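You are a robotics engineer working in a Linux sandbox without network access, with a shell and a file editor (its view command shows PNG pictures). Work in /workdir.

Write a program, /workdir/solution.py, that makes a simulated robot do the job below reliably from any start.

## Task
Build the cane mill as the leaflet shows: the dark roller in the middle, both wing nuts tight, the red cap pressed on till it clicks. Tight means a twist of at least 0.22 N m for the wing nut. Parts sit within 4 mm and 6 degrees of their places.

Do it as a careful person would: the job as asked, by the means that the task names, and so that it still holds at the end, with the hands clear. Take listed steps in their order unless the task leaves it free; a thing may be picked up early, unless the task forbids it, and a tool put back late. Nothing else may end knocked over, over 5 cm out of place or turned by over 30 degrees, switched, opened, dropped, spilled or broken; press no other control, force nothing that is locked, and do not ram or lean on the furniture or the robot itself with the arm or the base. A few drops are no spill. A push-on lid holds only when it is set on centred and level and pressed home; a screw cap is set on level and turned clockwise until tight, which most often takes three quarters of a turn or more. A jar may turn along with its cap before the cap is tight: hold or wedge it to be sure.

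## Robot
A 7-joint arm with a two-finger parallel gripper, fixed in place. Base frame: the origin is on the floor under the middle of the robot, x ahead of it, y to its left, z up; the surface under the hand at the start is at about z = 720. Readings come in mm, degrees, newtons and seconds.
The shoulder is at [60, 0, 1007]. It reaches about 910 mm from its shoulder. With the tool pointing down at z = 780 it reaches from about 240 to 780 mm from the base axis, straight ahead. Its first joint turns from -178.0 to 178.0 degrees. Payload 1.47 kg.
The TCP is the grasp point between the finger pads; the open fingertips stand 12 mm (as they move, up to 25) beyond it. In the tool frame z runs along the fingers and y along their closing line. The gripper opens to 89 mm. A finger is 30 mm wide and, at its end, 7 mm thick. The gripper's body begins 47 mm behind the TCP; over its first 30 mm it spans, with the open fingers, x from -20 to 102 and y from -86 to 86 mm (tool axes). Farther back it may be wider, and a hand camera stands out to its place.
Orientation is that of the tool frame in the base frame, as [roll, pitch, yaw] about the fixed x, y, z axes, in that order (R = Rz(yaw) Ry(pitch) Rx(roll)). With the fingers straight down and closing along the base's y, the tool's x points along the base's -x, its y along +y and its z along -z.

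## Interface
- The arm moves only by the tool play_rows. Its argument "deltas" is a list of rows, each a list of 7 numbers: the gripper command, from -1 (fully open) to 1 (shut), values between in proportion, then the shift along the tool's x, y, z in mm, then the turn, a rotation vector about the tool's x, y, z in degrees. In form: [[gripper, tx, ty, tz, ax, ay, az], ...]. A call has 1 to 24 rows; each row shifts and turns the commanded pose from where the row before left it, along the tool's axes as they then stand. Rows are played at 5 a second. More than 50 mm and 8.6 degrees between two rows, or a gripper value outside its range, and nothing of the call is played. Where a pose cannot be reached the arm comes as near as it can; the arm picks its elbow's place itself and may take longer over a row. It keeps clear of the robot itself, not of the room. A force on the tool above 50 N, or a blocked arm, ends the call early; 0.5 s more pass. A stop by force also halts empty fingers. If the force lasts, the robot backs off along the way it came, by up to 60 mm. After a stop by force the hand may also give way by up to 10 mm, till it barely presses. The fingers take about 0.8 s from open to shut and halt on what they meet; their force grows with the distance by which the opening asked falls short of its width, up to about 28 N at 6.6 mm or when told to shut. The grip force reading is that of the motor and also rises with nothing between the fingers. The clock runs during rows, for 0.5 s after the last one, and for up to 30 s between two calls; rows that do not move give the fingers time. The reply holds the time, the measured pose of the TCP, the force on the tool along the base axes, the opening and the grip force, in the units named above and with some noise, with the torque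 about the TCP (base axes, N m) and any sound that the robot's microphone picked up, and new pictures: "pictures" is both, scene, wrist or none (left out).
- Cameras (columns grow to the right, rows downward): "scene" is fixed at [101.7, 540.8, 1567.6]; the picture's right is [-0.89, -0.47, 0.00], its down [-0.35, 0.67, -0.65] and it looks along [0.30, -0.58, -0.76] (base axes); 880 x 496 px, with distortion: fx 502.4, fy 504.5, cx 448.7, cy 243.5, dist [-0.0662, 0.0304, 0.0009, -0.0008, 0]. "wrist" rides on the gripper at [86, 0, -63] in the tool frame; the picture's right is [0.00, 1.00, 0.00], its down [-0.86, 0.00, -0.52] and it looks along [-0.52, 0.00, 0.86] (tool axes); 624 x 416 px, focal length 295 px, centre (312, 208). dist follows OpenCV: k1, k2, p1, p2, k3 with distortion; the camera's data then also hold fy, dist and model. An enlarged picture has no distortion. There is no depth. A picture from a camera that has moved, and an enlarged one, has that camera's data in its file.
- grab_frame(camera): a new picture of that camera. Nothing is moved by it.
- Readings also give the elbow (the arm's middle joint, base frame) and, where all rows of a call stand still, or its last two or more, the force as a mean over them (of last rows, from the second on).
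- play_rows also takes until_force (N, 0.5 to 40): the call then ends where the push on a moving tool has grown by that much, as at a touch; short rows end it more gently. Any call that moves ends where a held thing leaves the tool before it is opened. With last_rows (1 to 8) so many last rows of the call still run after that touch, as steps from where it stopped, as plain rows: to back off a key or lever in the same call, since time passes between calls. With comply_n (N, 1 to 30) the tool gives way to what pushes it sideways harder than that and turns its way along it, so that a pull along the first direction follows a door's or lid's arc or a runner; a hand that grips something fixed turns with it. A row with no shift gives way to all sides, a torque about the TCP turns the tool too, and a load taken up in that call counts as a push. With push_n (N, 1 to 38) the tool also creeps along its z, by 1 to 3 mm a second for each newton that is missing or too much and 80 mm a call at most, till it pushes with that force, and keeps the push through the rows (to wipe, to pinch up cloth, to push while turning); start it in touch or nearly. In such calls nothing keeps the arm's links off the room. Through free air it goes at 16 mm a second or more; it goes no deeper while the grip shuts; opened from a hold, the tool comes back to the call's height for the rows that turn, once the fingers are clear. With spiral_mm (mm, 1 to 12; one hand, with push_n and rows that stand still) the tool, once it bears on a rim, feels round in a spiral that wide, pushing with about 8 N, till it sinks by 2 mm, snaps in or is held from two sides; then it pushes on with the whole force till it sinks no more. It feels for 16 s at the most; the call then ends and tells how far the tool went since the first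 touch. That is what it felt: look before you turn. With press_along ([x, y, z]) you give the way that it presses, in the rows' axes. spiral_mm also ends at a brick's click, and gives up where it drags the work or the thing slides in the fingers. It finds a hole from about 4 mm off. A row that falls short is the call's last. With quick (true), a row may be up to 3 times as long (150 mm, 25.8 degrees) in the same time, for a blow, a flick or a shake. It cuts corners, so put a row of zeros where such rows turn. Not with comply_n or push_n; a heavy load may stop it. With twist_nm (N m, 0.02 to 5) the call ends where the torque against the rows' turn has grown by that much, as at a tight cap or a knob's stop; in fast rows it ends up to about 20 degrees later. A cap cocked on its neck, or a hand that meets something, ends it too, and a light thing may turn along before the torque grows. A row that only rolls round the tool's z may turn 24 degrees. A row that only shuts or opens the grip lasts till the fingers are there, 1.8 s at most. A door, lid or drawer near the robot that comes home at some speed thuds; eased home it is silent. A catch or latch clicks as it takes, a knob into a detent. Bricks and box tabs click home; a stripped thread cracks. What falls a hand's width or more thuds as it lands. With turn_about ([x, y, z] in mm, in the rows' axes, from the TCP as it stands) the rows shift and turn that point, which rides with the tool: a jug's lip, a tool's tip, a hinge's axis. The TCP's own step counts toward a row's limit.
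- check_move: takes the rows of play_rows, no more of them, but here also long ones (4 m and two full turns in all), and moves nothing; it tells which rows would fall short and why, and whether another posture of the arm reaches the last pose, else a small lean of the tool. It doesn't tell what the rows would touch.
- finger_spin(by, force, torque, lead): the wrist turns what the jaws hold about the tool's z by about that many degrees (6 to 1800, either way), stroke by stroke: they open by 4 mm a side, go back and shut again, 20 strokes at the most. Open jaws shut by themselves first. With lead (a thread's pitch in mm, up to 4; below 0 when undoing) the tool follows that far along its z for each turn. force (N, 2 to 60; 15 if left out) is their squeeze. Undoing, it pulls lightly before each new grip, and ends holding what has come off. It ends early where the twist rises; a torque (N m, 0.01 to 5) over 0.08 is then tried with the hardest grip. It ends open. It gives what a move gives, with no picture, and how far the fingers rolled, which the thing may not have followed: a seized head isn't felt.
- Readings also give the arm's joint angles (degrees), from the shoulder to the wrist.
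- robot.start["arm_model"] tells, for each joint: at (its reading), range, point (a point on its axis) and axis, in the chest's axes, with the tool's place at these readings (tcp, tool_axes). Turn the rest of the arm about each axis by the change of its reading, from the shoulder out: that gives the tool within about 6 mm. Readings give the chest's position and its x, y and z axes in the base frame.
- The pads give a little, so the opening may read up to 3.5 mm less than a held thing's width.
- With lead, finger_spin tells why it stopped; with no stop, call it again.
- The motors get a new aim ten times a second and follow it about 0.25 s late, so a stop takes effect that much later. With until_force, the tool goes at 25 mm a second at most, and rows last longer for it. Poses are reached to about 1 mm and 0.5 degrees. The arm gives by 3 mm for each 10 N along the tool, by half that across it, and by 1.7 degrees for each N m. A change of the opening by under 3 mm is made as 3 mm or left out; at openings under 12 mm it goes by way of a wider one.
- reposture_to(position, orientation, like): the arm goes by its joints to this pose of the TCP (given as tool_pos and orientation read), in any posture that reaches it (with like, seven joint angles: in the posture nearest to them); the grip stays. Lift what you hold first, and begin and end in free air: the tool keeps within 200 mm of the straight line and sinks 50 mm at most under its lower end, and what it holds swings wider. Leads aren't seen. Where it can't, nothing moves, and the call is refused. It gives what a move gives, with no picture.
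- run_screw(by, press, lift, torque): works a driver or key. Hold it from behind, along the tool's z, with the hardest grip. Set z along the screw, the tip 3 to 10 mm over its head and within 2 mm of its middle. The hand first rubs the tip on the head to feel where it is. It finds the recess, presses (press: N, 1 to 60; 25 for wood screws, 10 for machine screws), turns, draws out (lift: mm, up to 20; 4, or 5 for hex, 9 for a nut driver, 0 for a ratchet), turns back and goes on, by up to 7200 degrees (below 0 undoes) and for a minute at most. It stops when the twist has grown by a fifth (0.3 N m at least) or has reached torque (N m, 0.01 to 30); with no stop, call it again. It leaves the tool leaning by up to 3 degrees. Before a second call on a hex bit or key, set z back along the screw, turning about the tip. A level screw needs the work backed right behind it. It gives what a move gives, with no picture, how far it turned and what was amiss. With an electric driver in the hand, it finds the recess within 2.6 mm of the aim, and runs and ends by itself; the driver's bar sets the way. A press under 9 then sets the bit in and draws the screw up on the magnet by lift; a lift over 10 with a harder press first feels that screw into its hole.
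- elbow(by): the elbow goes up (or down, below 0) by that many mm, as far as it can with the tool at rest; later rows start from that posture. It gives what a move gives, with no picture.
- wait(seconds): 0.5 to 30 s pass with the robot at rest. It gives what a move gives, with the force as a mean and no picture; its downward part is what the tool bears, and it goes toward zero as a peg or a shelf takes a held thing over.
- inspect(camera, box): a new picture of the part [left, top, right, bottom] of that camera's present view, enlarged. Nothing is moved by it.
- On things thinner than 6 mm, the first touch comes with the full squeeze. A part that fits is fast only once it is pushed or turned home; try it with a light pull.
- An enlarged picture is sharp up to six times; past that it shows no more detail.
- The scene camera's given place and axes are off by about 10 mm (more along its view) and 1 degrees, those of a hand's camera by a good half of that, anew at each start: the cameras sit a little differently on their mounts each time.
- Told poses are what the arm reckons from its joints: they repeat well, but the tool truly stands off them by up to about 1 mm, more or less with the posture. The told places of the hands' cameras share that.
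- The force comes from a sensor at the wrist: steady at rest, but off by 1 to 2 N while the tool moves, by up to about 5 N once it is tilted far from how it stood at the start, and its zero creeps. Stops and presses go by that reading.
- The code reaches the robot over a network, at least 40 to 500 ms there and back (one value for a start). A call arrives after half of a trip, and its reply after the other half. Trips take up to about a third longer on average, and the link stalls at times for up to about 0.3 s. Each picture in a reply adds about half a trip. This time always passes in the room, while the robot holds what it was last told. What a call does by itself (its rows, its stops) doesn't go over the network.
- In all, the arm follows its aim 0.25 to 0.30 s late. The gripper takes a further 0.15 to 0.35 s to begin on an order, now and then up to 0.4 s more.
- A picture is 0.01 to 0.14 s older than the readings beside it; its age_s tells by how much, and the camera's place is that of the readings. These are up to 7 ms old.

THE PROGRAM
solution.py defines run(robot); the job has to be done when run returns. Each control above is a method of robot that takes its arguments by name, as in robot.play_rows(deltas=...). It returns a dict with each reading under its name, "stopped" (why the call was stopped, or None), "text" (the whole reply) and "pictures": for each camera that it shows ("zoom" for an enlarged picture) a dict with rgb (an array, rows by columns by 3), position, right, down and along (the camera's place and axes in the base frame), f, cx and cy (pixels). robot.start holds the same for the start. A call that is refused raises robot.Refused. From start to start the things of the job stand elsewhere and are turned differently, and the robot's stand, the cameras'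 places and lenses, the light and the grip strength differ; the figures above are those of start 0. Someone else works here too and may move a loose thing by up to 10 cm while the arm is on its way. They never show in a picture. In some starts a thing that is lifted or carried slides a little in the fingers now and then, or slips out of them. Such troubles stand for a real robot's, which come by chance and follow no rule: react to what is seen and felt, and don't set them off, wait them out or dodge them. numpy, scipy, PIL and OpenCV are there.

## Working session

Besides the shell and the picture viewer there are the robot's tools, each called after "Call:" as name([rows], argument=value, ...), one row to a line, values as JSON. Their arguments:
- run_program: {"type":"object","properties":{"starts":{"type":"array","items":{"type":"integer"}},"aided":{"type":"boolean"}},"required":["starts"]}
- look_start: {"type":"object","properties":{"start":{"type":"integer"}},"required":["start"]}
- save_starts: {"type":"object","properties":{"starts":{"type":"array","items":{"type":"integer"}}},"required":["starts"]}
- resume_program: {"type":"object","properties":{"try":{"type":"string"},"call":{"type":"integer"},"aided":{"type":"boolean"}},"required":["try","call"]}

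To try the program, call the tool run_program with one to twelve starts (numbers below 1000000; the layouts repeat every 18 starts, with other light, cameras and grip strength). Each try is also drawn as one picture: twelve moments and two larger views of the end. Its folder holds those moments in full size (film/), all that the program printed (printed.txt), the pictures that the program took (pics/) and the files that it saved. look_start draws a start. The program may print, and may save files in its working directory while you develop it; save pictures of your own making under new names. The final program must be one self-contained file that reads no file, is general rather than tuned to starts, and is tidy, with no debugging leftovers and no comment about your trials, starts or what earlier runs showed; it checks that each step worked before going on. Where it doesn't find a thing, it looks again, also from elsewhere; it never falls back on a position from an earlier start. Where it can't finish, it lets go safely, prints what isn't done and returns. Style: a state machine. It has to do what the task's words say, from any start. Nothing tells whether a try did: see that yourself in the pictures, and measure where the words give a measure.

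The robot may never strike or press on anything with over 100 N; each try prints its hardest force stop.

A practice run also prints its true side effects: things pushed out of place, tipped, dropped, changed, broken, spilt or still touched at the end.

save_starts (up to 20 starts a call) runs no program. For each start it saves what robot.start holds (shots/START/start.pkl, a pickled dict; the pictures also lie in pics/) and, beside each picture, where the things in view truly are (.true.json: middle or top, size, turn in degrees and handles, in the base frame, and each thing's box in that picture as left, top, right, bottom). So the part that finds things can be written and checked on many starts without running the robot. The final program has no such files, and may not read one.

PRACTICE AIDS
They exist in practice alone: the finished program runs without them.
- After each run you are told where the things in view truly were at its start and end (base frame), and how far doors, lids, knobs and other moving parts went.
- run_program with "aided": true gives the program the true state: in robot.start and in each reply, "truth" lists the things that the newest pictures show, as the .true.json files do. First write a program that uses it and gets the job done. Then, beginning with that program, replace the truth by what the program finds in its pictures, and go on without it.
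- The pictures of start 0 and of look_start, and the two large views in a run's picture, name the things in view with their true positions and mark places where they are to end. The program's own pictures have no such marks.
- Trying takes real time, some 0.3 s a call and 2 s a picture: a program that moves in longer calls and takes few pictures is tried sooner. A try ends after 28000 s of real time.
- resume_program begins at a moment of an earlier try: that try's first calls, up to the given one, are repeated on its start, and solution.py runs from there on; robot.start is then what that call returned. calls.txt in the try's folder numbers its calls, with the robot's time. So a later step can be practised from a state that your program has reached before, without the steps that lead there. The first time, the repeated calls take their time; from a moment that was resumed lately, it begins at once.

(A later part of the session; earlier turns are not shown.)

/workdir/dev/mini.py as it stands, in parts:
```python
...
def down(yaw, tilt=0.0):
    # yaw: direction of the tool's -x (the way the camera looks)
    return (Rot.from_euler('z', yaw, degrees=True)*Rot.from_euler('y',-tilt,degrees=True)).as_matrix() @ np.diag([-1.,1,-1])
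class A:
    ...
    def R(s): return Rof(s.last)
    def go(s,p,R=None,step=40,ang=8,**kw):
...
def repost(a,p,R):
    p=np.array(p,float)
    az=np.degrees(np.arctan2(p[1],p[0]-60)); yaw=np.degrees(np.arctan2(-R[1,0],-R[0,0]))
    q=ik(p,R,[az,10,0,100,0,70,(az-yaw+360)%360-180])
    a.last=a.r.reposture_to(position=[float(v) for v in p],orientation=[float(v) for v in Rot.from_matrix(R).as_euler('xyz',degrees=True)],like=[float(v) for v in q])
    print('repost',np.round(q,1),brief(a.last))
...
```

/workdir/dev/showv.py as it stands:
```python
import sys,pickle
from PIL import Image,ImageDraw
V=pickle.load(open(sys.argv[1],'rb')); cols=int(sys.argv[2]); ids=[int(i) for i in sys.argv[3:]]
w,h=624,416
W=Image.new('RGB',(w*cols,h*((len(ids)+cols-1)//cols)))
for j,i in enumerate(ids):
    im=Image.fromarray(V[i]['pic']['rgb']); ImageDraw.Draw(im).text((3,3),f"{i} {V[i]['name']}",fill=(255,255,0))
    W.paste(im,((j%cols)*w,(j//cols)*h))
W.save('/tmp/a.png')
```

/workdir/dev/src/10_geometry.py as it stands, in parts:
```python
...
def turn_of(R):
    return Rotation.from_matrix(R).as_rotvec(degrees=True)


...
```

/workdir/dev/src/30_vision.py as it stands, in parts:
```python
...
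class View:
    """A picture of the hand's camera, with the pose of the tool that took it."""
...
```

View /tmp/b.png

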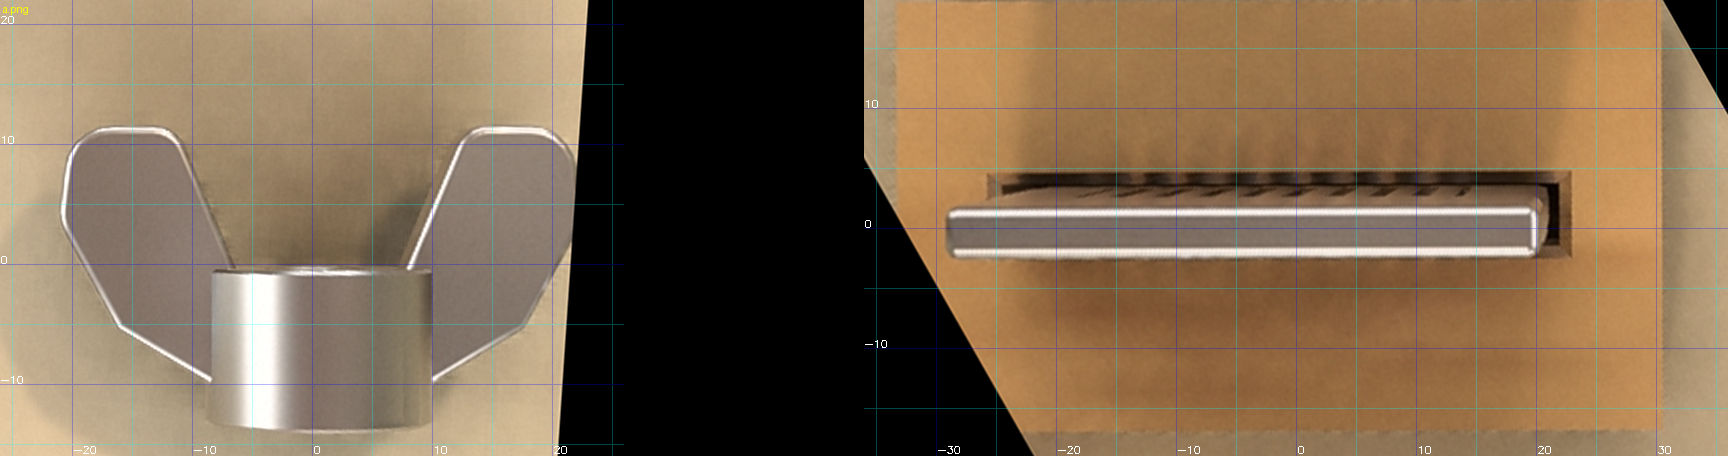

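View /tmp/a.png

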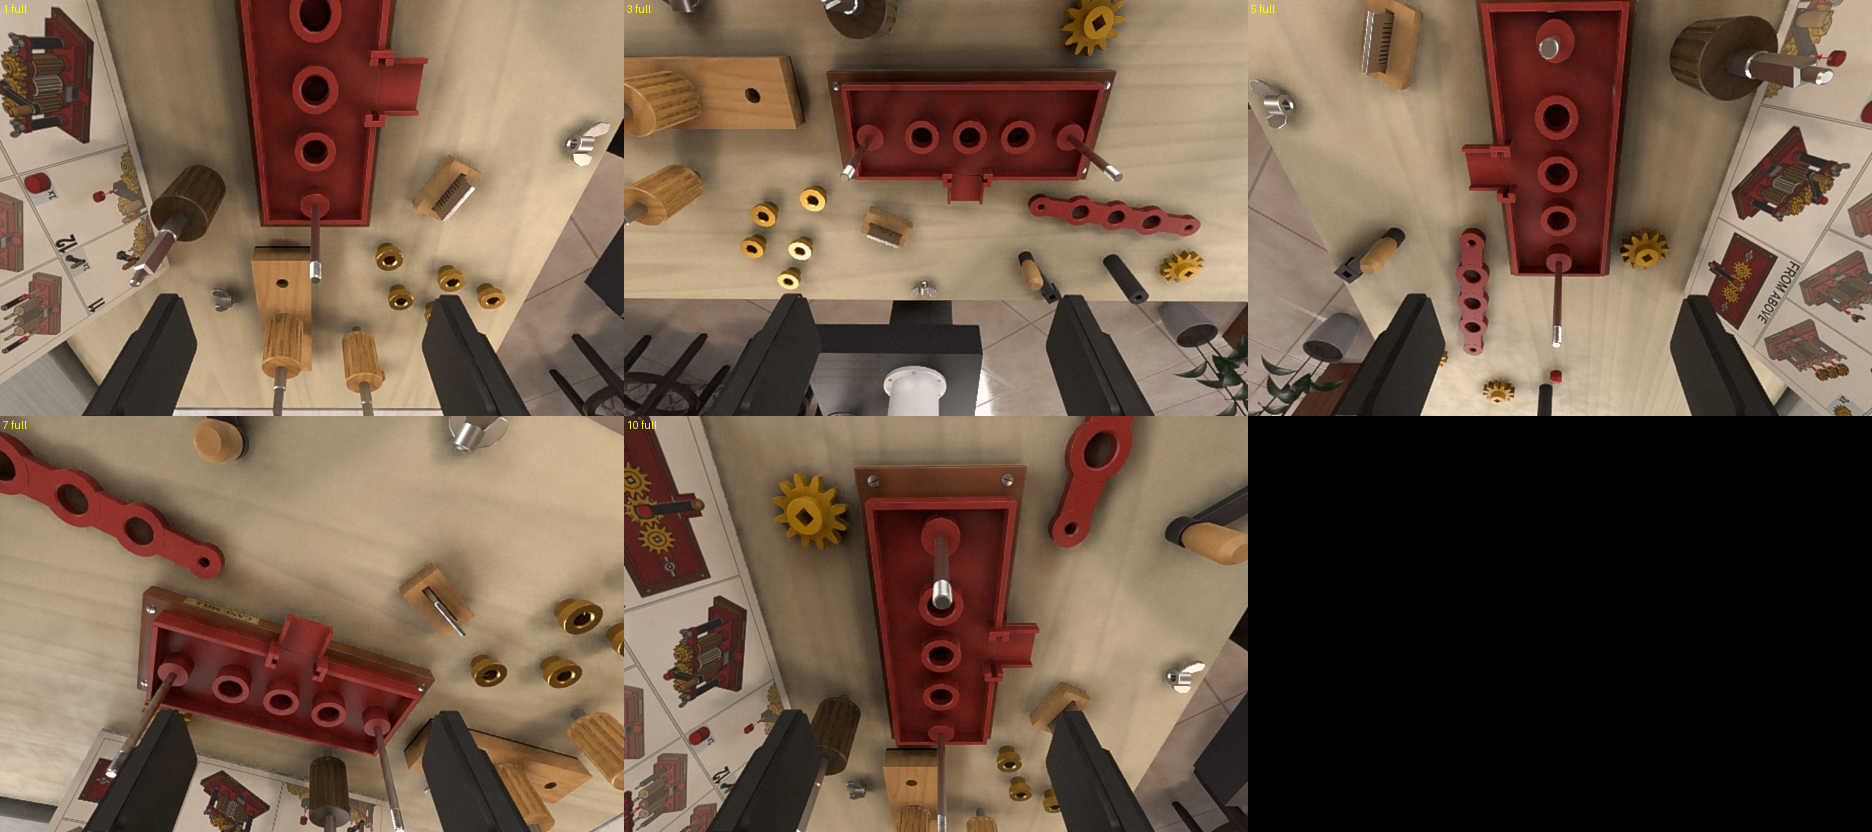

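```bash
cd /workdir; cat dev/mini.py dev/src/{10,20,30}*.py > solution.py; cat >> solution.py <<'E'
def run(robot):
    np.set_printoptions(precision=2,suppress=True,linewidth=150)
    a=A(robot); out=[]
    repost(a,[450,-300,900],down(90))
    cmd=np.array([450,-300,900.]);R=down(90)
    rng=np.random.default_rng(0)
    for k in range(16):
        d=rng.normal(size=3)*(1.0 if k%4 else 15) if k else np.zeros(3)
        cmd+=d
        r=robot.play_rows(deltas=[[-1,*map(float,R.T@d),0,0,0]]+[[-1,0,0,0,0,0,0]]*2,pictures='wrist'); a.last=r
        v=View(r['pictures']['wrist'],NOMINAL_HAND_EYE,88.8)
        print(cmd,'read',np.array(r['tool_pos'])-np.round(cmd),'cam',v.tool[:3,3]-np.round(cmd),turn_of(v.tool[:3,:3]@R.T),turn_of(a.R@R.T))
        out.append(dict(name='full',pic=r['pictures']['wrist'],state={k:v for k,v in a.last.items() if k!='pictures'}))
    for g in [-1,-.3,.3,.7,1]:
        a.last=robot.play_rows(deltas=[[g,0,0,0,0,0,0]]*2)
        for b in ([[60,270,270,410],[354,270,564,410]] if g<0 else [[192,256,432,416]]):
            r=robot.inspect(camera='wrist',box=b)
            out.append(dict(name='finger',pic=r['pictures']['zoom'],state={k:v for k,v in a.last.items() if k!='pictures'}))
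        print(g,a.last['width'])
    a.g=-1
    a.go([450,-100,1100],down(90));a.go([450,0,1100],down(180))
    def full():
        a.last=robot.play_rows(deltas=[[-1,0,0,0,0,0,0]]*3,pictures='wrist');out.append(dict(name='full',pic=a.last['pictures']['wrist'],state={k:v for k,v in a.last.items() if k!='pictures'}))
    a.go([600,-200,1150],down(90));a.go([600,-250,1150],down(45));full()
    a.go([600,-100,1150],down(90));a.go([600,100,1150],down(180));a.go([600,200,1150],down(270));a.go([600,150,1150],down(315));full()
    pickle.dump(out,open('views.pkl','wb'))
E
```

```text
(no output)
```

Call:
run_program(starts=[0])

```text
start 0: the program ran to its end; ended at 58 s after 39 calls; force stops 0; side effects: none; picture: runs/008_start0/film.png
truly, at the start (base frame, mm): pale roller middle [516.0, 271.0, 786.0], turned 123.0 degrees; brass bush middle [480.0, 371.0, 731.0], turned 58.0 degrees; brass bush middle [491.0, 115.0, 731.0], turned 29.0 degrees; brass bush middle [407.0, 152.0, 731.0], turned 77.0 degrees; black pillar middle [373.0, -313.0, 757.0], turned 19.0 degrees; brass bush middle [347.0, 184.0, 731.0], turned -88.0 degrees; brass bush middle [466.0, 187.0, 731.0], turned 78.0 degrees; brass bush middle [411.0, 220.0, 731.0], turned -63.0 degrees; dark king roller middle [695.0, 15.0, 798.0], turned -158.0 degrees; red head beam middle [459.0, -288.0, 726.0], turned -99.0 degrees; yellow gear middle [683.0, -197.0, 731.0], turned 127.0 degrees; yellow gear middle [366.0, -419.0, 731.0], turned -114.0 degrees; black pillar middle [552.0, -520.0, 757.0], turned -103.0 degrees; yellow gear middle [467.0, -525.0, 731.0], turned 37.0 degrees; mill crank middle [344.0, -206.0, 751.0], turned 36.0 degrees; juice strainer middle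 [440.0, 26.0, 744.0], turned -116.0 degrees
truly, at the end (base frame, mm): pale roller middle [516.0, 271.0, 786.0], turned 123.0 degrees; brass bush middle [480.0, 371.0, 731.0], turned 58.0 degrees; brass bush middle [491.0, 115.0, 731.0], turned 29.0 degrees; brass bush middle [407.0, 152.0, 731.0], turned 77.0 degrees; black pillar middle [373.0, -313.0, 757.0], turned 19.0 degrees; brass bush middle [347.0, 184.0, 731.0], turned -88.0 degrees; brass bush middle [466.0, 187.0, 731.0], turned 78.0 degrees; brass bush middle [411.0, 220.0, 731.0], turned -63.0 degrees; dark king roller middle [695.0, 15.0, 798.0], turned -158.0 degrees; red head beam middle [459.0, -288.0, 726.0], turned -99.0 degrees; yellow gear middle [683.0, -197.0, 731.0], turned 127.0 degrees; yellow gear middle [366.0, -419.0, 731.0], turned -114.0 degrees; black pillar middle [552.0, -520.0, 757.0], turned -103.0 degrees; yellow gear middle [467.0, -525.0, 731.0], turned 37.0 degrees; mill crank middle [344.0, -206.0, 751.0], turned 36.0 degrees; juice strainer middle [440.0, 26.0, 744.0], turned -116.0 degrees
repost [-37.6   8.5   0.  118.2  -0.   53.3  52.4] t=2.7 p=[449.6, -300.1, 899.5] o=[179.8, 0.0, -90.0] F=[0.1, 0.2, -0.1] T=[-0.03, 0.01, 0.0] w=88.8 g=0.0 q=[-37.3, 8.5, -0.3, 118.1, -0.1, 53.5, 52.5] st=None
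[ 450. -300.  900.] read [-0.3 -0.1  0. ] cam [-0.3   0.43  0.01] [-0.06  0.09 -0.06] [-0.1  0.2 -0.1]
[ 450.13 -300.13  900.64] read [-0.3 -0.1 -1. ] cam [-0.31  0.44 -1.08] [-0.06  0.09 -0.06] [-0.1  0.2 -0.1]
[ 450.23 -300.67  901.  ] read [ 0.2  0.  -0.2] cam [-0.01  0.32 -0.3 ] [-0.07  0.1  -0.07] [-0.1  0.2 -0.1]
[ 451.53 -299.72  900.3 ] read [-0.1  0.3  0.2] cam [ 0.07  0.33 -0.19] [-0.06  0.09 -0.05] [-0.1  0.2 -0. ]
[ 432.55 -309.07  900.92] read [-0.1 -0.1 -0.1] cam [-0.52  0.45 -0.16] [-0.04  0.11 -0.07] [-0.1  0.2 -0.1]
[ 430.23 -309.29  899.67] read [ 0.4 -0.1 -0.1] cam [ 0.46  0.24 -0.08] [-0.06  0.1  -0.05] [-0.1  0.2 -0.1]
[ 429.5  -309.83  899.36] read [0.5 0.4 0.8] cam [0.58 0.92 0.89] [-0.08  0.11 -0.07] [-0.1  0.2 -0.1]
[ 429.91 -308.79  899.23] read [-0.1  0.8  0.7] cam [-0.25  1.32  0.7 ] [-0.07  0.12 -0.05] [-0.1  0.2 -0. ]
[ 450.4  -318.77  904.5 ] read [ 0.4  0.9 -0.1] cam [ 0.36  1.24 -0.08] [-0.05  0.1  -0.05] [-0.1  0.2 -0.1]
[ 451.31 -318.67  903.76] read [0.7 0.3 0. ] cam [ 0.77  1.04 -0.08] [-0.05  0.11 -0.06] [-0.1  0.2 -0. ]
[ 450.39 -319.13  903.98] read [0.7 0.  0.1] cam [0.58 0.52 0.19] [-0.08  0.12 -0.07] [-0.1  0.2 -0.1]
[ 449.38 -319.34  903.82] read [ 1.  -0.5  0. ] cam [ 0.76  0.04 -0.08] [-0.06  0.11 -0.06] [-0.1  0.2 -0.1]
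[ 457.49 -316.12  909.15] read [ 0.5  0.4 -0.2] cam [ 0.34  0.93 -0.19] [-0.06  0.11 -0.04] [-0.1  0.2 -0. ]
[ 456.84 -316.25  909.93] read [-0.5 -0.2  0.1] cam [-0.51  0.33 -0.29] [-0.06  0.11 -0.08] [-0.1  0.2 -0.1]
[ 458.33 -317.51  911.45] read [0.4 0.6 0.1] cam [0.4  1.03 0.21] [-0.06  0.1  -0.07] [-0.1  0.2 -0.1]
[ 459.67 -316.73  911.71] read [-0.6 -0.1 -0.8] cam [-0.76  0.65 -0.76] [-0.04  0.13 -0.06] [-0.1  0.2 -0. ]
-1 88.8
-0.3 58.0
0.3 30.8
0.7 12.9
1 0.0
```

```bash
cd /workdir; d=$(ls -d runs/*|tail -1); cat $d/printed.txt; cp $d/views.pkl dev/views1.pkl; python3 dev/showv.py dev/views1.pkl 3 16 17 18 19 20 21 22 23 24
```

```text
repost [-37.6   8.5   0.  118.2  -0.   53.3  52.4] t=2.7 p=[449.6, -300.1, 899.5] o=[179.8, 0.0, -90.0] F=[0.1, 0.2, -0.1] T=[-0.03, 0.01, 0.0] w=88.8 g=0.0 q=[-37.3, 8.5, -0.3, 118.1, -0.1, 53.5, 52.5] st=None
[ 450. -300.  900.] read [-0.3 -0.1  0. ] cam [-0.3   0.43  0.01] [-0.06  0.09 -0.06] [-0.1  0.2 -0.1]
[ 450.13 -300.13  900.64] read [-0.3 -0.1 -1. ] cam [-0.31  0.44 -1.08] [-0.06  0.09 -0.06] [-0.1  0.2 -0.1]
[ 450.23 -300.67  901.  ] read [ 0.2  0.  -0.2] cam [-0.01  0.32 -0.3 ] [-0.07  0.1  -0.07] [-0.1  0.2 -0.1]
[ 451.53 -299.72  900.3 ] read [-0.1  0.3  0.2] cam [ 0.07  0.33 -0.19] [-0.06  0.09 -0.05] [-0.1  0.2 -0. ]
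[ 432.55 -309.07  900.92] read [-0.1 -0.1 -0.1] cam [-0.52  0.45 -0.16] [-0.04  0.11 -0.07] [-0.1  0.2 -0.1]
[ 430.23 -309.29  899.67] read [ 0.4 -0.1 -0.1] cam [ 0.46  0.24 -0.08] [-0.06  0.1  -0.05] [-0.1  0.2 -0.1]
[ 429.5  -309.83  899.36] read [0.5 0.4 0.8] cam [0.58 0.92 0.89] [-0.08  0.11 -0.07] [-0.1  0.2 -0.1]
[ 429.91 -308.79  899.23] read [-0.1  0.8  0.7] cam [-0.25  1.32  0.7 ] [-0.07  0.12 -0.05] [-0.1  0.2 -0. ]
[ 450.4  -318.77  904.5 ] read [ 0.4  0.9 -0.1] cam [ 0.36  1.24 -0.08] [-0.05  0.1  -0.05] [-0.1  0.2 -0.1]
[ 451.31 -318.67  903.76] read [0.7 0.3 0. ] cam [ 0.77  1.04 -0.08] [-0.05  0.11 -0.06] [-0.1  0.2 -0. ]
[ 450.39 -319.13  903.98] read [0.7 0.  0.1] cam [0.58 0.52 0.19] [-0.08  0.12 -0.07] [-0.1  0.2 -0.1]
[ 449.38 -319.34  903.82] read [ 1.  -0.5  0. ] cam [ 0.76  0.04 -0.08] [-0.06  0.11 -0.06] [-0.1  0.2 -0.1]
[ 457.49 -316.12  909.15] read [ 0.5  0.4 -0.2] cam [ 0.34  0.93 -0.19] [-0.06  0.11 -0.04] [-0.1  0.2 -0. ]
[ 456.84 -316.25  909.93] read [-0.5 -0.2  0.1] cam [-0.51  0.33 -0.29] [-0.06  0.11 -0.08] [-0.1  0.2 -0.1]
[ 458.33 -317.51  911.45] read [0.4 0.6 0.1] cam [0.4  1.03 0.21] [-0.06  0.1  -0.07] [-0.1  0.2 -0.1]
[ 459.67 -316.73  911.71] read [-0.6 -0.1 -0.8] cam [-0.76  0.65 -0.76] [-0.04  0.13 -0.06] [-0.1  0.2 -0. ]
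-1 88.8
-0.3 58.0
0.3 30.8
0.7 12.9
1 0.0
```

View /tmp/a.png

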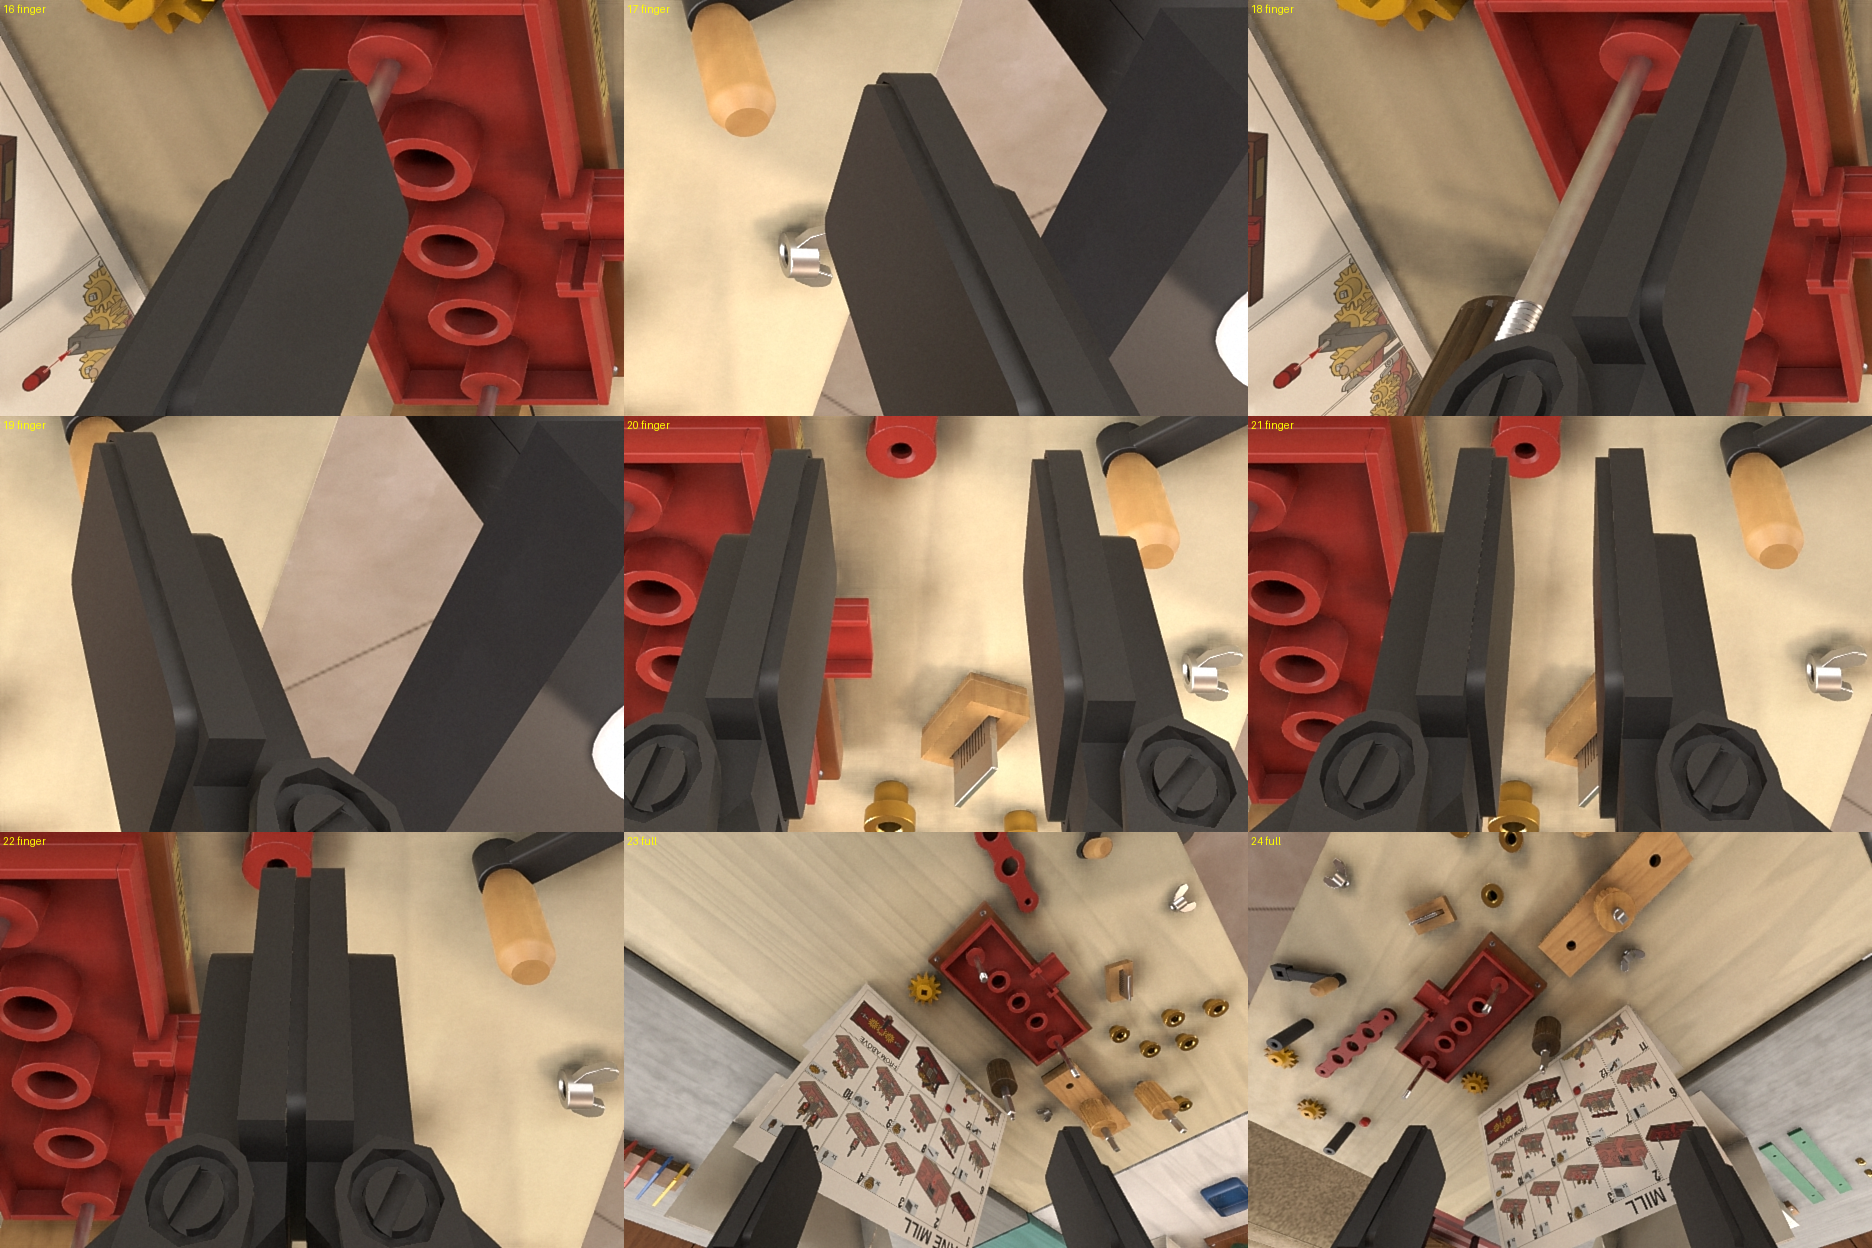

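```bash
cd /workdir; ls; ls dev dev/src; cat dev/src/10_geometry.py
```

```text
dev
pics
runs
shots
solution.py
start0
dev:
he0.pkl
mini.py
mont.py
orth.py
shapefit.py
showv.py
src
tk.py
views0.pkl
views1.pkl

dev/src:
10_geometry.py
20_shapes.py
30_vision.py
import itertools

import cv2
import numpy as np
from scipy import ndimage
from scipy.spatial.transform import Rotation

# --------------------------------------------------------------------------------------
# Poses (4 x 4 matrices, mm and degrees) and solid shapes
# --------------------------------------------------------------------------------------

X, Y, UP = np.eye(3)


def wrap(angle, period=360.0):
    return (angle + period / 2) % period - period / 2


def unit(v):
    v = np.asarray(v, float)
    return v / np.maximum(np.linalg.norm(v, axis=-1, keepdims=True), 1e-9)


def heading(v):
    return float(np.degrees(np.arctan2(v[1], v[0])))


def angle_between(a, b):
    return float(np.degrees(np.arccos(np.clip(unit(a) @ unit(b), -1, 1))))


def turn(rotvec):
    return Rotation.from_rotvec(np.asarray(rotvec, float), degrees=True).as_matrix()


def turn_of(R):
    return Rotation.from_matrix(R).as_rotvec(degrees=True)


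def pose(p=(0, 0, 0), R=None, yaw=0.0):
    T = np.eye(4)
    T[:3, :3] = turn(UP * yaw) if R is None else R
    T[:3, 3] = p
    return T


def inverse(T):
    return pose(-T[:3, :3].T @ T[:3, 3], T[:3, :3].T)


def apply(T, points):
    return np.asarray(points, float) @ T[:3, :3].T + T[:3, 3]


def shifted(T, by):
    return pose(T[:3, 3] + by, T[:3, :3])


def turned(T, rotvec, about):
    """The pose T turned about a point, both given in T's parent frame."""
    R = turn(rotvec)
    return pose(about + R @ (T[:3, 3] - about), R @ T[:3, :3])


def circle(r, x=0.0, y=0.0, sides=32):
    a = np.arange(sides) * 2 * np.pi / sides
    return np.c_[x + r * np.cos(a), y + r * np.sin(a)]


def rect(x0, x1, y0, y1):
    (x0, x1), (y0, y1) = sorted((x0, x1)), sorted((y0, y1))
    return np.array([[x0, y0], [x1, y0], [x1, y1], [x0, y1]], float)


def square(side):
    return rect(-side / 2, side / 2, -side / 2, side / 2)


def side_normals(outline):
    d = unit(np.roll(outline, -1, 0) - outline)
    return np.c_[d[:, 1], -d[:, 0], np.zeros(len(d))]


class Solid:
    """A convex, anticlockwise outline drawn out along z, with or without a through hole."""

    def __init__(self, outline, z0, z1, paint, hole=None, frame=np.eye(4)):
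        self.outline, self.z0, self.z1 = np.asarray(outline, float), z0, z1
        self.paint, self.hole, self.frame = paint, hole, frame
        self.corners = apply(frame, [(*p, z) for z in (z0, z1) for p in self.outline])
        self.faces = self._planes(self.outline, [(0, 0, 1, z1), (0, 0, -1, -z0)])
        self.hole_faces = None if hole is None else self._planes(hole, [])

    def _planes(self, outline, ends):
        n = side_normals(outline)
        planes = np.array([*np.c_[n, np.sum(n[:, :2] * outline, 1)], *ends])
        n = planes[:, :3] @ self.frame[:3, :3].T
        return n, planes[:, 3] + n @ self.frame[:3, 3]

    def edges(self, spacing):
        """Samples on the edges: rows of point, direction, both faces' normals, sharpness."""
        rows = []
        for outline, sign in ((self.outline, 1), (self.hole, -1)):
            if outline is None:
                continue
            normals, sharp = sign * side_normals(outline), len(outline) < 12
            for i, (a, b) in enumerate(zip(outline, np.roll(outline, -1, 0))):
                lines = [((*a, self.z1), (*b, self.z1), UP, True),
                         ((*a, self.z0), (*b, self.z0), -UP, True)]
                if sign > 0:
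                    lines.append(((*a, self.z0), (*a, self.z1), normals[i - 1], sharp))
                for start, end, other, is_sharp in lines:
                    run = np.subtract(end, start)
                    count = max(1, int(round(np.linalg.norm(run) / spacing)))
                    for t in (np.arange(count) + 0.5) / count:
                        rows.append([*(start + t * run), *unit(run), *normals[i], *other, is_sharp])
        rows = np.array(rows, float)
        for k in range(0, 12, 3):
            rows[:, k:k + 3] = rows[:, k:k + 3] @ self.frame[:3, :3].T
        rows[:, :3] += self.frame[:3, 3]
        return rows

    def blocks(self, points, eye):
        """Which of the points this solid hides from the eye."""
        rays = unit(eye - points)

        def span(normals, offsets):
            rate = rays @ normals.T
            rate[np.abs(rate) < 1e-9] = 1e-9
            t = (offsets - points @ normals.T) / rate
            return np.where(rate < 0, t, -1e9).max(1), np.where(rate > 0, t, 1e9).min(1)

        enter, leave = span(*self.faces)
        enter = np.maximum(enter, 0.0)
        leave = np.minimum(leave, np.linalg.norm(eye - points, axis=1))
        through = leave - enter
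        if self.hole is not None:
            h0, h1 = span(*self.hole_faces)
            through -= np.maximum(0.0, np.minimum(leave, h1) - np.maximum(enter, h0))
        return through > 0.8

    def distance(self, points):
        """Distance of the points from the solid with its hole filled; below 0 inside."""
        d = points @ self.faces[0].T - self.faces[1]
        side, end = d[:, :-2].max(1), d[:, -2:].max(1)
        return np.where((side > 0) & (end > 0), np.hypot(side, end), np.maximum(side, end))


def box(x0, x1, y0, y1, z0, z1, paint):
    return Solid(rect(x0, x1, y0, y1), z0, z1, paint)


def disc(r, z0, z1, paint, bore=None, x=0.0, y=0.0):
    return Solid(circle(r, x, y), z0, z1, paint, None if bore is None else circle(bore, x, y))


class Shape:
    """A rigid thing made of solids."""

    def __init__(self, solids, spacing=2.0):
        self.solids, self.spacing, self._edges = solids, spacing, None
        self.corners = np.vstack([s.corners for s in solids])
        self.middle = (self.corners.min(0) + self.corners.max(0)) / 2
        self.radius = float(np.linalg.norm(self.corners - self.middle, axis=1).max())

    @property
    def edges(self):
        """The solids' edge samples, less those that lie in a joint between two solids."""
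        if self._edges is None:
            rows = np.vstack([s.edges(self.spacing) for s in self.solids])
            p, n1, n2 = rows[:, :3], rows[:, 6:9], rows[:, 9:12]
            free = [self.distance(p + 0.3 * (a * n1 + b * n2), holes=True) > 0
                    for a, b in ((1, 1), (1, -1), (-1, 1))]
            seam = free[0] & (free[1] != free[2]) | ~free[0] & ~free[1] & ~free[2]
            self._edges = rows[~seam | (rows[:, 12] == 0) & free[0]]
        return self._edges

    def distance(self, points, holes=False):
        nearest = np.full(len(points), 1e9)
        for s in self.solids:
            d = s.distance(points)
            if holes and s.hole is not None:
                d = np.maximum(d, -(points @ s.hole_faces[0].T - s.hole_faces[1]).max(1))
            nearest = np.minimum(nearest, d)
        return nearest

    def hides(self, points, eye):
        rays = unit(eye - points)
        near = np.linalg.norm(np.cross(self.middle - points, rays), axis=1) < self.radius
        hidden = np.zeros(len(points), bool)
        for s in self.solids:
            todo = np.flatnonzero(near & ~hidden)
            if len(todo):
                hidden[todo] = s.blocks(points[todo], eye)
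        return hidden

    def seen_edges(self, eye):
        """Indices of the edge samples that show from the eye (in the shape's own frame)."""
        e = self.edges
        rays = eye - e[:, :3]
        a, b = np.sum(rays * e[:, 6:9], 1) > 0, np.sum(rays * e[:, 9:12], 1) > 0
        index = np.flatnonzero(np.where(e[:, 12] > 0, a | b, a != b))
        lifted = e[index, :3] + 0.1 * (e[index, 6:9] + e[index, 9:12])
        return index[~self.hides(lifted, eye)]
```

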